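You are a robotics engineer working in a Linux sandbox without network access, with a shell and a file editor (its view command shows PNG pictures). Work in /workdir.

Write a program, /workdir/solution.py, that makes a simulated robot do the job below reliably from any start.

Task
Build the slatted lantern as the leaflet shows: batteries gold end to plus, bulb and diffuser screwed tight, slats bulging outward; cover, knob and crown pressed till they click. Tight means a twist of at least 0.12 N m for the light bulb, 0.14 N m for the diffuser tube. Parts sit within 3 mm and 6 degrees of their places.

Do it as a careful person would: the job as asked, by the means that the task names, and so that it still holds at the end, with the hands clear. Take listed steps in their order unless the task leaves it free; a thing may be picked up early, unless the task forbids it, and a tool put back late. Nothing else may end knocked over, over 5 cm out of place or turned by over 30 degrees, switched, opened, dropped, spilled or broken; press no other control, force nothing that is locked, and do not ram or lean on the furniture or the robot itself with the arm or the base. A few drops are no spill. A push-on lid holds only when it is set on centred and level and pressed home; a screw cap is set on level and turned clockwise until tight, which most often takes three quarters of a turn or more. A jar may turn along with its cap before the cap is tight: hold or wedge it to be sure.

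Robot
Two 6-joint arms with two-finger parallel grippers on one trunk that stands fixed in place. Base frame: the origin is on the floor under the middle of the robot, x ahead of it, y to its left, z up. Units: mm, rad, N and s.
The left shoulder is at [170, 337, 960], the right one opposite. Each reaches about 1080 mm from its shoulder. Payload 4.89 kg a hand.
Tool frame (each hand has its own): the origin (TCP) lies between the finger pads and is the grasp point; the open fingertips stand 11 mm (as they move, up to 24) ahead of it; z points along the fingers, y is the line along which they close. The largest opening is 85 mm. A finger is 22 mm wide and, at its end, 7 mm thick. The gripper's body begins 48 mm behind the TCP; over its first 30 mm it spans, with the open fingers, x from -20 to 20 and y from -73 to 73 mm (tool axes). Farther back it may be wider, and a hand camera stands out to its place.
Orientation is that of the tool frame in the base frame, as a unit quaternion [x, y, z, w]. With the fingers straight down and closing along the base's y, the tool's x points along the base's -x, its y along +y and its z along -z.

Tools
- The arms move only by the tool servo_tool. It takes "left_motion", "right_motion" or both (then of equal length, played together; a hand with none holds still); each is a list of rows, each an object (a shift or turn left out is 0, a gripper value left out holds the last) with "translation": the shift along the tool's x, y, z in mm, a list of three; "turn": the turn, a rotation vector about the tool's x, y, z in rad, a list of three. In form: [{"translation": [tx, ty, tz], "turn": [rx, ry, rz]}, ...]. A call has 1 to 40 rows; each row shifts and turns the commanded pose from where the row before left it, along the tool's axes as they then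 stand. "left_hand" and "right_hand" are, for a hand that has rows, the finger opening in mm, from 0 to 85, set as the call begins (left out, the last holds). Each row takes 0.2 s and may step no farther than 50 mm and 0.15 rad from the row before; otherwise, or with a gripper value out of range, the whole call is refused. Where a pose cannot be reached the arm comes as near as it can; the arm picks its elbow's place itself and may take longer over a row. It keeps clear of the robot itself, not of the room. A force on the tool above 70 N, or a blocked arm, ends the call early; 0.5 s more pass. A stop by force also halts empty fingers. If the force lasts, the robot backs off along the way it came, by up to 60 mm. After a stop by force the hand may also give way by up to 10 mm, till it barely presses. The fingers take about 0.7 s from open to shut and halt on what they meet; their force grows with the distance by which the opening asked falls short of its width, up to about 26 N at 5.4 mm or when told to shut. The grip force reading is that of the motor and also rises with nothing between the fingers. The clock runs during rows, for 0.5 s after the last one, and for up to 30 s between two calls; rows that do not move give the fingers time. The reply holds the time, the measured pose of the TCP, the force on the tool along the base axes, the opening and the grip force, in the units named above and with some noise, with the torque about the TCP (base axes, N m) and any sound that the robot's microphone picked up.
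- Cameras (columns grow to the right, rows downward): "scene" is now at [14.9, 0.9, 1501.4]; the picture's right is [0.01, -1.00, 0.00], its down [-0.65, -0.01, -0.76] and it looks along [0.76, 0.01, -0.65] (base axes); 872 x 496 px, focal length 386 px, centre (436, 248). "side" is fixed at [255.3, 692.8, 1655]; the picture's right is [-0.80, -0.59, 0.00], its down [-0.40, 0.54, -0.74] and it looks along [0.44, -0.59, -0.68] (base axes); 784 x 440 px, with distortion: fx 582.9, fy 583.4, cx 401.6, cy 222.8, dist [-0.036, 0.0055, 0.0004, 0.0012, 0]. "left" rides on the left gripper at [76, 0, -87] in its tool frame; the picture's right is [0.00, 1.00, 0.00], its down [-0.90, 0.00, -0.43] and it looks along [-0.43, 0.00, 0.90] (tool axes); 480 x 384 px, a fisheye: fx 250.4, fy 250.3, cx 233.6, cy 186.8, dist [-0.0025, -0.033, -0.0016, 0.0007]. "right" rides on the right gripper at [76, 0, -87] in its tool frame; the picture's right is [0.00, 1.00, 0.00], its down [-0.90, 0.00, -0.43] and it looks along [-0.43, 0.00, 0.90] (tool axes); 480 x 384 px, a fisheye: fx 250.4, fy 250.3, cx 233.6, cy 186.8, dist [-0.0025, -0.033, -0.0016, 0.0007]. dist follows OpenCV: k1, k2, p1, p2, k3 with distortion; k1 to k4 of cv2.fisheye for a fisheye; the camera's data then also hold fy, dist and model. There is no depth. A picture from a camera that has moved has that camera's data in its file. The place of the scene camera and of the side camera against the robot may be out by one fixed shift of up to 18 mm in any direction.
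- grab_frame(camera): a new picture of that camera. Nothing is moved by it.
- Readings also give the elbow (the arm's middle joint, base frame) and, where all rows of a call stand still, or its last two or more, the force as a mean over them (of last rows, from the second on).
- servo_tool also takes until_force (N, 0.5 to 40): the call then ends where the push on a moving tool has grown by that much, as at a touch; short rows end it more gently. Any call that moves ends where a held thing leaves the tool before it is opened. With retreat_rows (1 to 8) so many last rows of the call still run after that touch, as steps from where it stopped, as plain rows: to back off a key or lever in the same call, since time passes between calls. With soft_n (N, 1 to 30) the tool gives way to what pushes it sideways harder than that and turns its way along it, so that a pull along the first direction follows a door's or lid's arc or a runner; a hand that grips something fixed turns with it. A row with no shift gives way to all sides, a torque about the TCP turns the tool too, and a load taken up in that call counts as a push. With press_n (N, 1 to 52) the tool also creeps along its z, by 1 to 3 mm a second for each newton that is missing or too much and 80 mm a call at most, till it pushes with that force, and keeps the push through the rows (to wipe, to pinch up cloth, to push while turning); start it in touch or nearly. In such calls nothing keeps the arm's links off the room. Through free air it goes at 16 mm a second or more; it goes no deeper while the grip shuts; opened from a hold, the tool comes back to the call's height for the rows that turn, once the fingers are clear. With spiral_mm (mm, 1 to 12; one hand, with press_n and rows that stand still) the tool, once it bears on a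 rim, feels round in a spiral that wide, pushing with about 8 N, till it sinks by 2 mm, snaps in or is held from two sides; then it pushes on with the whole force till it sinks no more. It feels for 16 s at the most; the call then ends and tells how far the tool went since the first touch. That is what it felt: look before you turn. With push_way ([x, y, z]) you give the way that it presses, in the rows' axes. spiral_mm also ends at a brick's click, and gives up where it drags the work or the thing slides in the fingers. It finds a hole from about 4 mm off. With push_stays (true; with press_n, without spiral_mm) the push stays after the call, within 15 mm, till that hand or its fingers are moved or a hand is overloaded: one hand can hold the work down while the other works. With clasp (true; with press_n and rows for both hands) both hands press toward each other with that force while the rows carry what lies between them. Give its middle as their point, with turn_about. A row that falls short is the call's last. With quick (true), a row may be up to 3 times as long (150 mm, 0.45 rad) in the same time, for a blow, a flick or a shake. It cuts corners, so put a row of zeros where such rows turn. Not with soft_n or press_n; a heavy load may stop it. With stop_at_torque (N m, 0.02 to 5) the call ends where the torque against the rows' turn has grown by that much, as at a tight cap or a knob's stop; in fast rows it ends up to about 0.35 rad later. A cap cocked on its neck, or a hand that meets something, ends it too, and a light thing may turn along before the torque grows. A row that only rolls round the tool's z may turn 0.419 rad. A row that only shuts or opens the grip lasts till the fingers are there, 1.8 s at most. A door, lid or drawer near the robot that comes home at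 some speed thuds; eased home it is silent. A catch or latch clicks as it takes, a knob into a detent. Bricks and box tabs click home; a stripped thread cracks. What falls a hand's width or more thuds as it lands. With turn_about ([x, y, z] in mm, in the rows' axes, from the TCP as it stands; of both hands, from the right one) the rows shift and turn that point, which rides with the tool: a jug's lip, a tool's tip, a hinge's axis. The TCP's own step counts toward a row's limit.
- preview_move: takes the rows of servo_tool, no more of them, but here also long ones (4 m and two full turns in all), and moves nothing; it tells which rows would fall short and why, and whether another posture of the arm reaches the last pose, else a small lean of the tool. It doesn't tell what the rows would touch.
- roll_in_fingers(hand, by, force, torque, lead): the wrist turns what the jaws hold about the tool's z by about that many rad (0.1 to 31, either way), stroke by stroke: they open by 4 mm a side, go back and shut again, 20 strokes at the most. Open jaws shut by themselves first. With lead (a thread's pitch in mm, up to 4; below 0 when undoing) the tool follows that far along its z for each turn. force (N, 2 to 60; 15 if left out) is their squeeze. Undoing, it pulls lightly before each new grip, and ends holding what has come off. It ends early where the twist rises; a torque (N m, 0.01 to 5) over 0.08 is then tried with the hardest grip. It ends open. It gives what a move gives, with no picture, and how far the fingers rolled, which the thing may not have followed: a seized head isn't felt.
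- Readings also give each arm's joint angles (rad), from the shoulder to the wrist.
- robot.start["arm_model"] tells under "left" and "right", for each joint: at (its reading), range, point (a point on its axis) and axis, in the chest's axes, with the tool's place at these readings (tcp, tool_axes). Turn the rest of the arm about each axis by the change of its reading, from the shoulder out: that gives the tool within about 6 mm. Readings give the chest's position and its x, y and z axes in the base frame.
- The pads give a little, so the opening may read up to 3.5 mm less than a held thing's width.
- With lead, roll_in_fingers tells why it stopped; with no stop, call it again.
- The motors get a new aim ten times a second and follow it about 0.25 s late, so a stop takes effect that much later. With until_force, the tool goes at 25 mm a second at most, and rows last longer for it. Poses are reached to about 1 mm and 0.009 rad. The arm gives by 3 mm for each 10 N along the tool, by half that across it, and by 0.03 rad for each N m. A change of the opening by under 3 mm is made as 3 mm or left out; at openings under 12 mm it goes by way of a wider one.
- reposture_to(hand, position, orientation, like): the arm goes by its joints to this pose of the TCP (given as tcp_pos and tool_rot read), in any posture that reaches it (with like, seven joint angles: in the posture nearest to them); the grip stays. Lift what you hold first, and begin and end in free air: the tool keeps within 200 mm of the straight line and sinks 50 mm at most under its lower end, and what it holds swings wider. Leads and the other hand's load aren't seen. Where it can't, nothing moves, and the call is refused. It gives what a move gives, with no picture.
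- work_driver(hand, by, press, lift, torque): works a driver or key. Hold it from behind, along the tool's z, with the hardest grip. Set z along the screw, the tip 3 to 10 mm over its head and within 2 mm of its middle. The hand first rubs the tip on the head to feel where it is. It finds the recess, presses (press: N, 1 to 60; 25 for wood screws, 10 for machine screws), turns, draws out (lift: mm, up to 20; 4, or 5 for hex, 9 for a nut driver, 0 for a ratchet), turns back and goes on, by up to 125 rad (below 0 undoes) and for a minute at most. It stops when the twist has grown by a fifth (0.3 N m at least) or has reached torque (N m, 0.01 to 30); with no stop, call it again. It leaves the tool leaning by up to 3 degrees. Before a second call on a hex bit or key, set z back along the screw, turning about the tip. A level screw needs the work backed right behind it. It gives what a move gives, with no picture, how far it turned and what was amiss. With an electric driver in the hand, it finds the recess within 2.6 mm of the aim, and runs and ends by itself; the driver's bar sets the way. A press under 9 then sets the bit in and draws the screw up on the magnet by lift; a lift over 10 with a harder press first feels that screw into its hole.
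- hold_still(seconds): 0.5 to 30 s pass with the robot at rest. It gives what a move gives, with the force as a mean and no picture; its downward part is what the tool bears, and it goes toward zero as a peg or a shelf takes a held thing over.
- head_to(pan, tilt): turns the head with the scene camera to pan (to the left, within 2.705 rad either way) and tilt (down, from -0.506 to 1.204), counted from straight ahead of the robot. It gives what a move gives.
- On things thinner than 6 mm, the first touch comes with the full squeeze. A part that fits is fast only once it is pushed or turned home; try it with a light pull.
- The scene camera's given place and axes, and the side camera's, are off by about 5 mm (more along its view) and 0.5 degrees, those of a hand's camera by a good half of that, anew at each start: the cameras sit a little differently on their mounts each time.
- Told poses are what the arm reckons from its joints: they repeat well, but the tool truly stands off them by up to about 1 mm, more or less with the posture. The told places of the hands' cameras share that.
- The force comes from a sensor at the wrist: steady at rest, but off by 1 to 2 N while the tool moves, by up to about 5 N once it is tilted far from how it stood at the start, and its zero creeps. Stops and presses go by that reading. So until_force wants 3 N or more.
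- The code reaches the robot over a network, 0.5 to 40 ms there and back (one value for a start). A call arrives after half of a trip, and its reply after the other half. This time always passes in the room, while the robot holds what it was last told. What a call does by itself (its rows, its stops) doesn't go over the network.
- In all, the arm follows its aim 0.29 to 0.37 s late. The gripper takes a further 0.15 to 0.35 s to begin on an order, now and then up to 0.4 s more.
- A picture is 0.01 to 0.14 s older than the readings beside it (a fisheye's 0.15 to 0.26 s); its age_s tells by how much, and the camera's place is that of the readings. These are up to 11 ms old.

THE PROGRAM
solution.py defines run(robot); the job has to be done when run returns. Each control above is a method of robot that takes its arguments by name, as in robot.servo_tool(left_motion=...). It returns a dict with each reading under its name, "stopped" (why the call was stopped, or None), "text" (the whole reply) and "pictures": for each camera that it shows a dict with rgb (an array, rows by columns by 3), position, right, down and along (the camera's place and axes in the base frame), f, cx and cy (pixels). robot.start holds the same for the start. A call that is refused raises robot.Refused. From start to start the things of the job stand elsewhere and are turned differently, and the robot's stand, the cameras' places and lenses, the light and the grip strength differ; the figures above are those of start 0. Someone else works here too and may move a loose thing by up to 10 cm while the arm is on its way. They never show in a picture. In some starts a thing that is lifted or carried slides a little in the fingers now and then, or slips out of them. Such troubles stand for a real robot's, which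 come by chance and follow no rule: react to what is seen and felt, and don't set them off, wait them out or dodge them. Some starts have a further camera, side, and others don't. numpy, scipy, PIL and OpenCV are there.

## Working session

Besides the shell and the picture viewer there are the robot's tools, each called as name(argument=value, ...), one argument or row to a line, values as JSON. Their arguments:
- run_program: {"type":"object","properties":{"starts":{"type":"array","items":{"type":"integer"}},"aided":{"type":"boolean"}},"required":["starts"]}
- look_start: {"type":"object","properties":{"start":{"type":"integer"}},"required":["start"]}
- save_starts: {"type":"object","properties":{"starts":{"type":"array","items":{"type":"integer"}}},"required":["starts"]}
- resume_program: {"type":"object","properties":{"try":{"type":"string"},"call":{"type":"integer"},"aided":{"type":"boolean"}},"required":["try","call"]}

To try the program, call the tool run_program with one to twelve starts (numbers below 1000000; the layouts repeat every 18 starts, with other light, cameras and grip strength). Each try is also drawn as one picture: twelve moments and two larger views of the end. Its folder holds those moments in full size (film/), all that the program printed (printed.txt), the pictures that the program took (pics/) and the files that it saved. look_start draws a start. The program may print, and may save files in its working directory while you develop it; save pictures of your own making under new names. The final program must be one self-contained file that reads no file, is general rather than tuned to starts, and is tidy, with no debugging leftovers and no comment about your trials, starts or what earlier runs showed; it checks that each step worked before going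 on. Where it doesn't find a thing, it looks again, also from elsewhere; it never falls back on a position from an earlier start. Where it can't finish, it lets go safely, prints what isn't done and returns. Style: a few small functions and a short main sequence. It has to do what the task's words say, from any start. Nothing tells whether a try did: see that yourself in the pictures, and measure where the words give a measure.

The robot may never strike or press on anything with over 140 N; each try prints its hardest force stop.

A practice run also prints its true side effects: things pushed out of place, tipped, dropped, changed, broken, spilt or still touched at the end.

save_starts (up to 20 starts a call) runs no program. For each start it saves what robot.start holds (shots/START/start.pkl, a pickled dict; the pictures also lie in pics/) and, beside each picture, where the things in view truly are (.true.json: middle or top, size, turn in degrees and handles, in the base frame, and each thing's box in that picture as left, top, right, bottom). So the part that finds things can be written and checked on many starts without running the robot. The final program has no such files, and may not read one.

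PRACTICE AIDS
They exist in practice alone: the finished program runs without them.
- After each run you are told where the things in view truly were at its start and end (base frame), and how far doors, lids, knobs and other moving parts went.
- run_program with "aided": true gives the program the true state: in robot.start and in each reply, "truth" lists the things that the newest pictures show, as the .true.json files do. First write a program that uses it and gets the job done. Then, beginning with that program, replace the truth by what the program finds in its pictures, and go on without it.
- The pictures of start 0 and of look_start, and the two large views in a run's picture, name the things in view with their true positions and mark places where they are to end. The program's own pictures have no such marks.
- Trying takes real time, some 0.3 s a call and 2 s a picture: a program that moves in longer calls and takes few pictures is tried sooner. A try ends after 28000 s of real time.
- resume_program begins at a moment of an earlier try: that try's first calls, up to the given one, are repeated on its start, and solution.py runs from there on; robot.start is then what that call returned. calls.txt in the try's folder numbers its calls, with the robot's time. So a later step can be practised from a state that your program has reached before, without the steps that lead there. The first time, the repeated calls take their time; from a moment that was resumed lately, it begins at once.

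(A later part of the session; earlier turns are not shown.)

run_program(
  starts=[49,58,43,44,55,57,59,42],
  aided=true,
)

```text
start 49: the program ran to its end; ended at 3173 s after 1818 calls; force stops 0; side effects: none; picture: runs/025_start49/film.png
truly, at the start (base frame, mm): lantern base middle [898.0, -36.0, 773.0], turned -91.0 degrees; pale slat middle [896.0, 300.0, 816.0], turned -173.0 degrees; dark slat middle [911.0, 172.0, 816.0], turned -173.0 degrees; pale slat middle [901.0, 259.0, 816.0], turned -173.0 degrees; dark slat middle [917.0, 128.0, 816.0], turned -173.0 degrees; pale slat middle [906.0, 216.0, 816.0], turned -173.0 degrees; dark slat middle [796.0, 288.0, 816.0], turned -173.0 degrees; pale slat middle [807.0, 201.0, 816.0], turned -173.0 degrees; dark slat middle [801.0, 247.0, 816.0], turned -173.0 degrees; pale slat middle [817.0, 116.0, 816.0], turned -173.0 degrees; dark slat middle [812.0, 157.0, 816.0], turned -173.0 degrees; reflector ring middle [845.0, -224.0, 750.0], turned -90.0 degrees; lantern battery middle [830.0, -408.0, 751.0], turned -90.0 degrees; lantern battery middle [780.0, -408.0, 751.0], turned -90.0 degrees; battery cover middle [787.0, -311.0, 754.0], turned -90.0 degrees; dimmer knob middle [782.0, -223.0, 752.0], turned -90.0 degrees
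truly, at the end (base frame, mm): lantern base middle [728.0, -36.0, 772.0], turned -90.0 degrees; pale slat middle [704.0, -73.0, 830.0], turned -144.0 degrees; dark slat middle [735.0, 24.0, 830.0], turned 108.0 degrees; pale slat middle [703.0, 1.0, 830.0], turned 144.0 degrees; dark slat middle [805.0, -74.0, 831.0], turned -36.0 degrees; pale slat middle [774.0, -96.0, 831.0], turned -72.0 degrees; dark slat middle [692.0, -36.0, 829.0], turned -180.0 degrees; pale slat middle [772.0, 25.0, 831.0], turned 72.0 degrees; dark slat middle [734.0, -95.0, 830.0], turned -108.0 degrees; pale slat middle [818.0, -35.0, 832.0], turned 1.0 degrees; dark slat middle [805.0, 2.0, 831.0], turned 36.0 degrees; reflector ring middle [755.0, -35.0, 793.0], turned -93.0 degrees; lantern battery middle [656.0, -8.0, 765.0], turned -90.0 degrees; lantern battery middle [638.0, -8.0, 765.0], turned -90.0 degrees; battery cover middle [647.0, -9.0, 767.0], turned -90.0 degrees; dimmer knob middle [647.0, -87.0, 766.0], turned 0.0 degrees
fit_slat: the slat does not stand in its place
fit_slat: the slat does not stand in its place
fit_slat: the slat does not stand in its place
fit_slat: the slat does not stand in its place
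fit_slat: the slat is not to be seen
fit_slat: the slat is not to be seen
fit_slat: the slat is not to be seen
fit_slat: the slat is not to be seen
fit_slat: the slat is not to be seen
fit_slat: the slat is not to be seen
fit_slat: the slat is not to be seen
fit_slat: the slat is not to be seen
fit_slat: the slat is not to be seen
fit_slat: the slat is not to be seen
fit_slat: the slat is not to be seen
fit_slat: the slat is not to be seen
fit_slat: the slat is not to be seen
fit_slat: the slat is not to be seen
fit_slat: the slat is not to be seen
fit_slat: the slat is not to be seen
fit_slat: the slat is not to be seen
fit_slat: the slat is not to be seen
fit_slat: the slat is not to be seen
Not done: fit_slat did not work. Missing: ['crown', 'slat']

start 58: the program ran to its end; ended at 2005 s after 1058 calls; force stops 0; side effects: none; picture: runs/025_start58/film.png
truly, at the start (base frame, mm): lantern base middle [844.0, 10.0, 773.0], turned -86.0 degrees; pale slat middle [879.0, 327.0, 816.0], turned 180.0 degrees; dark slat middle [879.0, 197.0, 816.0], turned -180.0 degrees; pale slat middle [879.0, 285.0, 816.0], turned -180.0 degrees; dark slat middle [879.0, 153.0, 816.0], turned -180.0 degrees; pale slat middle [879.0, 241.0, 816.0], turned -180.0 degrees; dark slat middle [779.0, 327.0, 816.0], turned 180.0 degrees; pale slat middle [779.0, 239.0, 816.0], turned 180.0 degrees; dark slat middle [779.0, 285.0, 816.0], turned -180.0 degrees; pale slat middle [779.0, 153.0, 816.0], turned -180.0 degrees; dark slat middle [779.0, 195.0, 816.0], turned 180.0 degrees; reflector ring middle [795.0, -188.0, 750.0], turned -90.0 degrees; lantern battery middle [782.0, -372.0, 751.0], turned -90.0 degrees; lantern battery middle [732.0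, -372.0, 751.0], turned -90.0 degrees; battery cover middle [772.0, -278.0, 754.0], turned 146.0 degrees; dimmer knob middle [732.0, -188.0, 752.0], turned -90.0 degrees
truly, at the end (base frame, mm): lantern base middle [762.0, 9.0, 773.0], turned -90.0 degrees; pale slat middle [739.0, -26.0, 832.0], turned -144.0 degrees; dark slat middle [773.0, 70.0, 832.0], turned 108.0 degrees; pale slat middle [741.0, 48.0, 832.0], turned 144.0 degrees; dark slat middle [841.0, 46.0, 831.0], turned 36.0 degrees; pale slat middle [812.0, -50.0, 832.0], turned -72.0 degrees; dark slat middle [728.0, 9.0, 831.0], turned 180.0 degrees; pale slat middle [810.0, 69.0, 831.0], turned 72.0 degrees; dark slat middle [771.0, -51.0, 831.0], turned -108.0 degrees; pale slat middle [853.0, 9.0, 831.0], turned 0.0 degrees; dark slat middle [841.0, -28.0, 831.0], turned -36.0 degrees; reflector ring middle [790.0, 10.0, 794.0], turned -90.0 degrees; lantern battery middle [690.0, 38.0, 768.0], turned -90.0 degrees; lantern battery middle [673.0, 38.0, 768.0], turned -90.0 degrees; battery cover middle [681.0, 37.0, 770.0], turned 90.0 degrees; dimmer knob middle [681.0, -41.0, 769.0], turned 8.0 degrees
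fit_battery: the battery slipped out of the fingers
fit_slat: the slat slipped out of the fingers

start 43: the program ran to its end; ended at 1700 s after 937 calls; force stops 0; side effects: none; picture: runs/025_start43/film.png
truly, at the start (base frame, mm): lantern base middle [782.0, 62.0, 773.0], turned -89.0 degrees; pale slat middle [855.0, 380.0, 816.0], turned -180.0 degrees; dark slat middle [856.0, 250.0, 816.0], turned -180.0 degrees; pale slat middle [855.0, 338.0, 816.0], turned -180.0 degrees; dark slat middle [856.0, 206.0, 816.0], turned -180.0 degrees; pale slat middle [856.0, 294.0, 816.0], turned -180.0 degrees; dark slat middle [755.0, 379.0, 816.0], turned -180.0 degrees; pale slat middle [756.0, 291.0, 816.0], turned -180.0 degrees; dark slat middle [755.0, 338.0, 816.0], turned -180.0 degrees; pale slat middle [756.0, 206.0, 816.0], turned -180.0 degrees; dark slat middle [756.0, 247.0, 816.0], turned -180.0 degrees; reflector ring middle [793.0, -130.0, 750.0], turned -90.0 degrees; lantern battery middle [779.0, -314.0, 751.0], turned -90.0 degrees; lantern battery middle [729.0, -314.0, 751.0], turned -90.0 degrees; battery cover middle [775.0, -201.0, 754.0], turned -7.0 degrees; dimmer knob middle [730.0, -130.0, 752.0], turned -90.0 degrees
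truly, at the end (base frame, mm): lantern base middle [764.0, 60.0, 773.0], turned -88.0 degrees; pale slat middle [742.0, 22.0, 831.0], turned -142.0 degrees; dark slat middle [770.0, 120.0, 831.0], turned 110.0 degrees; pale slat middle [740.0, 96.0, 831.0], turned 146.0 degrees; dark slat middle [841.0, 100.0, 831.0], turned 38.0 degrees; pale slat middle [814.0, 2.0, 831.0], turned -70.0 degrees; dark slat middle [729.0, 59.0, 831.0], turned -178.0 degrees; pale slat middle [809.0, 121.0, 831.0], turned 74.0 degrees; dark slat middle [775.0, 1.0, 831.0], turned -106.0 degrees; pale slat middle [855.0, 62.0, 832.0], turned 2.0 degrees; dark slat middle [845.0, 26.0, 831.0], turned -34.0 degrees; reflector ring middle [792.0, 61.0, 794.0], turned -91.0 degrees; lantern battery middle [691.0, 86.0, 768.0], turned -87.0 degrees; lantern battery middle [673.0, 85.0, 768.0], turned -88.0 degrees; battery cover middle [682.0, 85.0, 770.0], turned -88.0 degrees; dimmer knob middle [685.0, 7.0, 769.0], turned 1.0 degrees

start 44: the program crashed; ended at 1710 s after 955 calls; force stops 0; side effects: none; picture: runs/025_start44/film.png
truly, at the start (base frame, mm): lantern base middle [800.0, 1.0, 773.0], turned -86.0 degrees; pale slat middle [864.0, 322.0, 816.0], turned 174.0 degrees; dark slat middle [851.0, 194.0, 816.0], turned 174.0 degrees; pale slat middle [859.0, 281.0, 816.0], turned 174.0 degrees; dark slat middle [847.0, 150.0, 816.0], turned 174.0 degrees; pale slat middle [855.0, 238.0, 816.0], turned 174.0 degrees; dark slat middle [764.0, 332.0, 816.0], turned 174.0 degrees; pale slat middle [755.0, 245.0, 816.0], turned 174.0 degrees; dark slat middle [760.0, 291.0, 816.0], turned 174.0 degrees; pale slat middle [747.0, 160.0, 816.0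], turned 174.0 degrees; dark slat middle [751.0, 201.0, 816.0], turned 174.0 degrees; reflector ring middle [800.0, -182.0, 750.0], turned -89.0 degrees; lantern battery middle [789.0, -366.0, 751.0], turned -89.0 degrees; lantern battery middle [739.0, -367.0, 751.0], turned -89.0 degrees; battery cover middle [765.0, -259.0, 754.0], turned -14.0 degrees; dimmer knob middle [737.0, -183.0, 752.0], turned -89.0 degrees
truly, at the end (base frame, mm): lantern base middle [754.0, 2.0, 773.0], turned -88.0 degrees; pale slat middle [732.0, -36.0, 831.0], turned -142.0 degrees; dark slat middle [761.0, 62.0, 831.0], turned 110.0 degrees; pale slat middle [730.0, 38.0, 831.0], turned 146.0 degrees; dark slat middle [832.0, 42.0, 831.0], turned 38.0 degrees; pale slat middle [803.0, -56.0, 831.0], turned -70.0 degrees; dark slat middle [719.0, 1.0, 831.0], turned -178.0 degrees; pale slat middle [799.0, 63.0, 831.0], turned 74.0 degrees; dark slat middle [764.0, -57.0, 831.0], turned -106.0 degrees; pale slat middle [844.0, 5.0, 831.0], turned 2.0 degrees; dark slat middle [833.0, -34.0, 832.0], turned -34.0 degrees; reflector ring middle [782.0, 3.0, 794.0], turned -89.0 degrees; lantern battery middle [681.0, 28.0, 768.0], turned -88.0 degrees; lantern battery middle [663.0, 28.0, 768.0], turned -87.0 degrees; battery cover middle [672.0, 27.0, 770.0], turned -88.0 degrees; dimmer knob middle [674.0, -51.0, 769.0], turned 3.0 degrees
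fit_crown: the crown slipped out of the fingers
Traceback (most recent call last):
  File "solution.py", line 1482, in run
    try: _run(Spy(robot))
         ~~~~^^^^^^^^^^^^
  File "solution.py", line 1402, in run
    build(job)
    ~~~~~^^^^^
  File "solution.py", line 1395, in build
    attempt(job, right, fit_crown)
    ~~~~~~~^^^^^^^^^^^^^^^^^^^^^^^
  File "solution.py", line 1339, in attempt
    recover(job, arm)
    ~~~~~~~^^^^^^^^^^
  File "solution.py", line 1330, in recover
    retrieve(job, arm) if job.lost else survey(job, arm)
    ~~~~~~~~^^^^^^^^^^
  File "solution.py", line 1441, in g
    r = f(*a, **k); after(r, *a); return r
  File "solution.py", line 1307, in retrieve
    places = find_fallen(job, views, name, shade, (x - 240, x + 260, *sorted(y + arm.side * vec(-200, 500))))
  File "solution.py", line 1441, in g
    r = f(*a, **k); after(r, *a); return r
  File "solution.py", line 1122, in find_fallen
    standing, found = standing_starts(job, name) + (tube_starts(job, views, box) if name == 'tube' else []), []
                      ~~~~~~~~~~~~~~~^^^^^^^^^^^
  File "solution.py", line 1104, in standing_starts
    seats = [job.origins[name]] + ([] if job.goal is None else [joined(job.base, job.goal)])
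             ~~~~~~~~~~~^^^^^^
KeyError: 'crown'

start 55: the program ran to its end; ended at 768 s after 481 calls; force stops 0; side effects: none; picture: runs/025_start55/film.png
truly, at the start (base frame, mm): lantern base middle [730.0, -42.0, 773.0], turned -94.0 degrees; pale slat middle [779.0, 277.0, 816.0], turned 180.0 degrees; dark slat middle [779.0, 147.0, 816.0], turned -180.0 degrees; pale slat middle [779.0, 235.0, 816.0], turned -180.0 degrees; dark slat middle [779.0, 103.0, 816.0], turned -180.0 degrees; pale slat middle [779.0, 191.0, 816.0], turned -180.0 degrees; dark slat middle [679.0, 277.0, 816.0], turned 180.0 degrees; pale slat middle [679.0, 189.0, 816.0], turned 180.0 degrees; dark slat middle [679.0, 235.0, 816.0], turned -180.0 degrees; pale slat middle [679.0, 103.0, 816.0], turned -180.0 degrees; dark slat middle [679.0, 145.0, 816.0], turned 180.0 degrees; reflector ring middle [693.0, -230.0, 750.0], turned -90.0 degrees; lantern battery middle [679.0, -414.0, 751.0], turned -90.0 degrees; lantern battery middle [629.0, -414.0, 751.0], turned -90.0 degrees; battery cover middle [674.0, -304.0, 754.0], turned 38.0 degrees; dimmer knob middle [630.0, -230.0, 752.0], turned -90.0 degrees
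truly, at the end (base frame, mm): lantern base middle [731.0, -50.0, 773.0], turned -90.0 degrees; pale slat middle [779.0, 277.0, 816.0], turned 180.0 degrees; dark slat middle [779.0, 147.0, 816.0], turned -180.0 degrees; pale slat middle [779.0, 235.0, 816.0], turned -180.0 degrees; dark slat middle [779.0, 103.0, 816.0], turned -180.0 degrees; pale slat middle [779.0, 191.0, 816.0], turned -180.0 degrees; dark slat middle [679.0, 277.0, 816.0], turned 180.0 degrees; pale slat middle [679.0, 189.0, 816.0], turned 180.0 degrees; dark slat middle [679.0, 235.0, 816.0], turned -180.0 degrees; pale slat middle [679.0, 103.0, 816.0], turned -180.0 degrees; dark slat middle [679.0, 145.0, 816.0], turned 180.0 degrees; reflector ring middle [693.0, -230.0, 750.0], turned -90.0 degrees; lantern battery middle [659.0, -21.0, 772.0], turned -88.0 degrees; lantern battery middle [678.0, -21.0, 767.0], turned -95.0 degrees; battery cover middle [674.0, -304.0, 754.0], turned 38.0 degrees; dimmer knob middle [630.0, -230.0, 752.0], turned -90.0 degrees
fit_battery: the fingers met something on the way to the battery
fit_battery: the fingers met something on the way to the battery
fit_battery: the battery is not to be seen
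fit_battery: the fingers did not close on the battery
fit_battery: the fingers met something on the way to the battery
fit_battery: the fingers met something on the way to the battery
fit_battery: the fingers did not close on the battery
fit_battery: the fingers did not close on the battery
fit_battery: the fingers did not close on the battery
fit_battery: the fingers did not close on the battery
Not done: fit_battery did not work. Missing: ['battery', 'knob', 'cover', 'ring', 'bulb', 'tube', 'crown', 'slat']

start 57: the program ran to its end; ended at 1735 s after 939 calls; force stops 0; side effects: none; picture: runs/025_start57/film.png
truly, at the start (base frame, mm): lantern base middle [891.0, 52.0, 773.0], turned -93.0 degrees; pale slat middle [923.0, 373.0, 816.0], turned 178.0 degrees; dark slat middle [918.0, 244.0, 816.0], turned 178.0 degrees; pale slat middle [922.0, 332.0, 816.0], turned 178.0 degrees; dark slat middle [916.0, 200.0, 816.0], turned 178.0 degrees; pale slat middle [920.0, 288.0, 816.0], turned 178.0 degrees; dark slat middle [824.0, 378.0, 816.0], turned 178.0 degrees; pale slat middle [820.0, 290.0, 816.0], turned 178.0 degrees; dark slat middle [822.0, 336.0, 816.0], turned 178.0 degrees; pale slat middle [816.0, 204.0, 816.0], turned 178.0 degrees; dark slat middle [818.0, 246.0, 816.0], turned 178.0 degrees; reflector ring middle [843.0, -130.0, 750.0], turned -90.0 degrees; lantern battery middle [829.0, -314.0, 751.0], turned -90.0 degrees; lantern battery middle [779.0, -314.0, 751.0], turned -90.0 degrees; battery cover middle [830.0, -205.0, 754.0], turned 87.0 degrees; dimmer knob middle [780.0, -130.0, 752.0], turned -90.0 degrees
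truly, at the end (base frame, mm): lantern base middle [770.0, 49.0, 772.0], turned -89.0 degrees; pale slat middle [747.0, 12.0, 830.0], turned -143.0 degrees; dark slat middle [775.0, 109.0, 831.0], turned 109.0 degrees; pale slat middle [745.0, 86.0, 830.0], turned 145.0 degrees; dark slat middle [847.0, 88.0, 831.0], turned 37.0 degrees; pale slat middle [817.0, -9.0, 831.0], turned -71.0 degrees; dark slat middle [734.0, 49.0, 830.0], turned -179.0 degrees; pale slat middle [814.0, 111.0, 831.0], turned 73.0 degrees; dark slat middle [779.0, -10.0, 831.0], turned -107.0 degrees; pale slat middle [860.0, 51.0, 832.0], turned 1.0 degrees; dark slat middle [848.0, 14.0, 831.0], turned -35.0 degrees; reflector ring middle [797.0, 51.0, 793.0], turned -90.0 degrees; lantern battery middle [697.0, 77.0, 766.0], turned -89.0 degrees; lantern battery middle [680.0, 77.0, 766.0], turned -89.0 degrees; battery cover middle [688.0, 76.0, 768.0], turned 91.0 degrees; dimmer knob middle [690.0, -2.0, 767.0], turned 0.0 degrees

start 59: the program ran to its end; ended at 1754 s after 989 calls; force stops 0; side effects: none; picture: runs/025_start59/film.png
truly, at the start (base frame, mm): lantern base middle [784.0, -6.0, 773.0], turned 90.0 degrees; pale slat middle [836.0, 327.0, 816.0], turned -175.0 degrees; dark slat middle [848.0, 198.0, 816.0], turned -175.0 degrees; pale slat middle [840.0, 286.0, 816.0], turned -175.0 degrees; dark slat middle [852.0, 155.0, 816.0], turned -175.0 degrees; pale slat middle [844.0, 242.0, 816.0], turned -175.0 degrees; dark slat middle [737.0, 318.0, 816.0], turned -175.0 degrees; pale slat middle [744.0, 231.0, 816.0], turned -175.0 degrees; dark slat middle [740.0, 277.0, 816.0], turned -175.0 degrees; pale slat middle [752.0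, 146.0, 816.0], turned -175.0 degrees; dark slat middle [748.0, 187.0, 816.0], turned -175.0 degrees; reflector ring middle [793.0, -180.0, 750.0], turned -90.0 degrees; lantern battery middle [779.0, -364.0, 751.0], turned -90.0 degrees; lantern battery middle [729.0, -364.0, 751.0], turned -90.0 degrees; battery cover middle [735.0, -268.0, 754.0], turned -90.0 degrees; dimmer knob middle [730.0, -180.0, 752.0], turned -90.0 degrees
truly, at the end (base frame, mm): lantern base middle [759.0, -4.0, 773.0], turned 95.0 degrees; pale slat middle [669.0, -12.0, 831.0], turned -174.0 degrees; dark slat middle [757.0, -64.0, 831.0], turned -67.0 degrees; pale slat middle [718.0, -68.0, 831.0], turned -103.0 degrees; dark slat middle [745.0, 55.0, 831.0], turned 77.0 degrees; pale slat middle [708.0, 52.0, 832.0], turned 113.0 degrees; dark slat middle [686.0, -49.0, 832.0], turned -139.0 degrees; pale slat middle [785.0, -40.0, 832.0], turned -31.0 degrees; dark slat middle [677.0, 26.0, 831.0], turned 149.0 degrees; pale slat middle [779.0, 35.0, 831.0], turned 41.0 degrees; dark slat middle [794.0, -2.0, 832.0], turned 5.0 degrees; reflector ring middle [732.0, -6.0, 794.0], turned -90.0 degrees; lantern battery middle [852.0, -24.0, 768.0], turned 96.0 degrees; lantern battery middle [834.0, -25.0, 768.0], turned 95.0 degrees; battery cover middle [843.0, -24.0, 770.0], turned -85.0 degrees; dimmer knob middle [835.0, 54.0, 769.0], turned 6.0 degrees

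start 42: the program ran to its end; ended at 1743 s after 919 calls; force stops 0; side effects: none; picture: runs/025_start42/film.png
truly, at the start (base frame, mm): lantern base middle [875.0, 3.0, 773.0], turned -86.0 degrees; pale slat middle [909.0, 329.0, 816.0], turned 175.0 degrees; dark slat middle [899.0, 200.0, 816.0], turned 176.0 degrees; pale slat middle [906.0, 288.0, 816.0], turned 176.0 degrees; dark slat middle [896.0, 157.0, 816.0], turned 176.0 degrees; pale slat middle [903.0, 244.0, 816.0], turned 176.0 degrees; dark slat middle [810.0, 337.0, 816.0], turned 175.0 degrees; pale slat middle [803.0, 250.0, 816.0], turned 175.0 degrees; dark slat middle [806.0, 296.0, 816.0], turned 176.0 degrees; pale slat middle [796.0, 164.0, 816.0], turned 176.0 degrees; dark slat middle [799.0, 206.0, 816.0], turned 175.0 degrees; reflector ring middle [843.0, -180.0, 750.0], turned -90.0 degrees; lantern battery middle [829.0, -364.0, 751.0], turned -90.0 degrees; lantern battery middle [779.0, -364.0, 751.0], turned -90.0 degrees; battery cover middle [785.0, -268.0, 754.0], turned -90.0 degrees; dimmer knob middle [780.0, -180.0, 752.0], turned -90.0 degrees
truly, at the end (base frame, mm): lantern base middle [755.0, 6.0, 772.0], turned -92.0 degrees; pale slat middle [729.0, -29.0, 830.0], turned -146.0 degrees; dark slat middle [764.0, 65.0, 830.0], turned 106.0 degrees; pale slat middle [733.0, 43.0, 830.0], turned 142.0 degrees; dark slat middle [834.0, 40.0, 831.0], turned 34.0 degrees; pale slat middle [799.0, -56.0, 831.0], turned -74.0 degrees; dark slat middle [719.0, 7.0, 830.0], turned 178.0 degrees; pale slat middle [803.0, 64.0, 831.0], turned 70.0 degrees; dark slat middle [759.0, -54.0, 830.0], turned -110.0 degrees; pale slat middle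 [845.0, 3.0, 832.0], turned -2.0 degrees; dark slat middle [832.0, -34.0, 831.0], turned -38.0 degrees; reflector ring middle [783.0, 5.0, 793.0], turned -96.0 degrees; lantern battery middle [684.0, 37.0, 766.0], turned -92.0 degrees; lantern battery middle [666.0, 37.0, 766.0], turned -92.0 degrees; battery cover middle [675.0, 36.0, 768.0], turned -92.0 degrees; dimmer knob middle [672.0, -42.0, 767.0], turned 10.0 degrees
fit_ring: the ring is not where it was seen
```

```bash
cd /workdir; wc -l src/*.py; cat mk.sh; cat lg.sh
```

```text
  199 src/a_arm.py
  283 src/b_see.py
  926 src/c_job.py
   75 src/dev.py
   16 src/drop.py
   35 src/expA.py
   37 src/expB.py
 1571 total
#!/bin/sh
# mk.sh [final | extra files in src]
cd /workdir; cat src/a_arm.py src/b_see.py src/c_job.py > solution.py
[ "$1" = final ] || { cat src/dev.py >> solution.py; for f in "$@"; do cat src/$f.py >> solution.py; done; }
python3 -m py_compile solution.py
#!/bin/sh
# lg.sh run_start from to [grep]
sed -n "${2:-1},${3:-9999}p" /workdir/runs/$1/log.txt | sed -e "s/the force on the tool changed by as/STOP/; s/servo {'until_force': \([0-9]*\)}/uf\1/; s/  */ /g; s/\.0\b//g; s/ 0\. 0\. \]/]/; s/ c[0-9]* / /" | grep -E "${4:-.}" | cut -c1-170
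```

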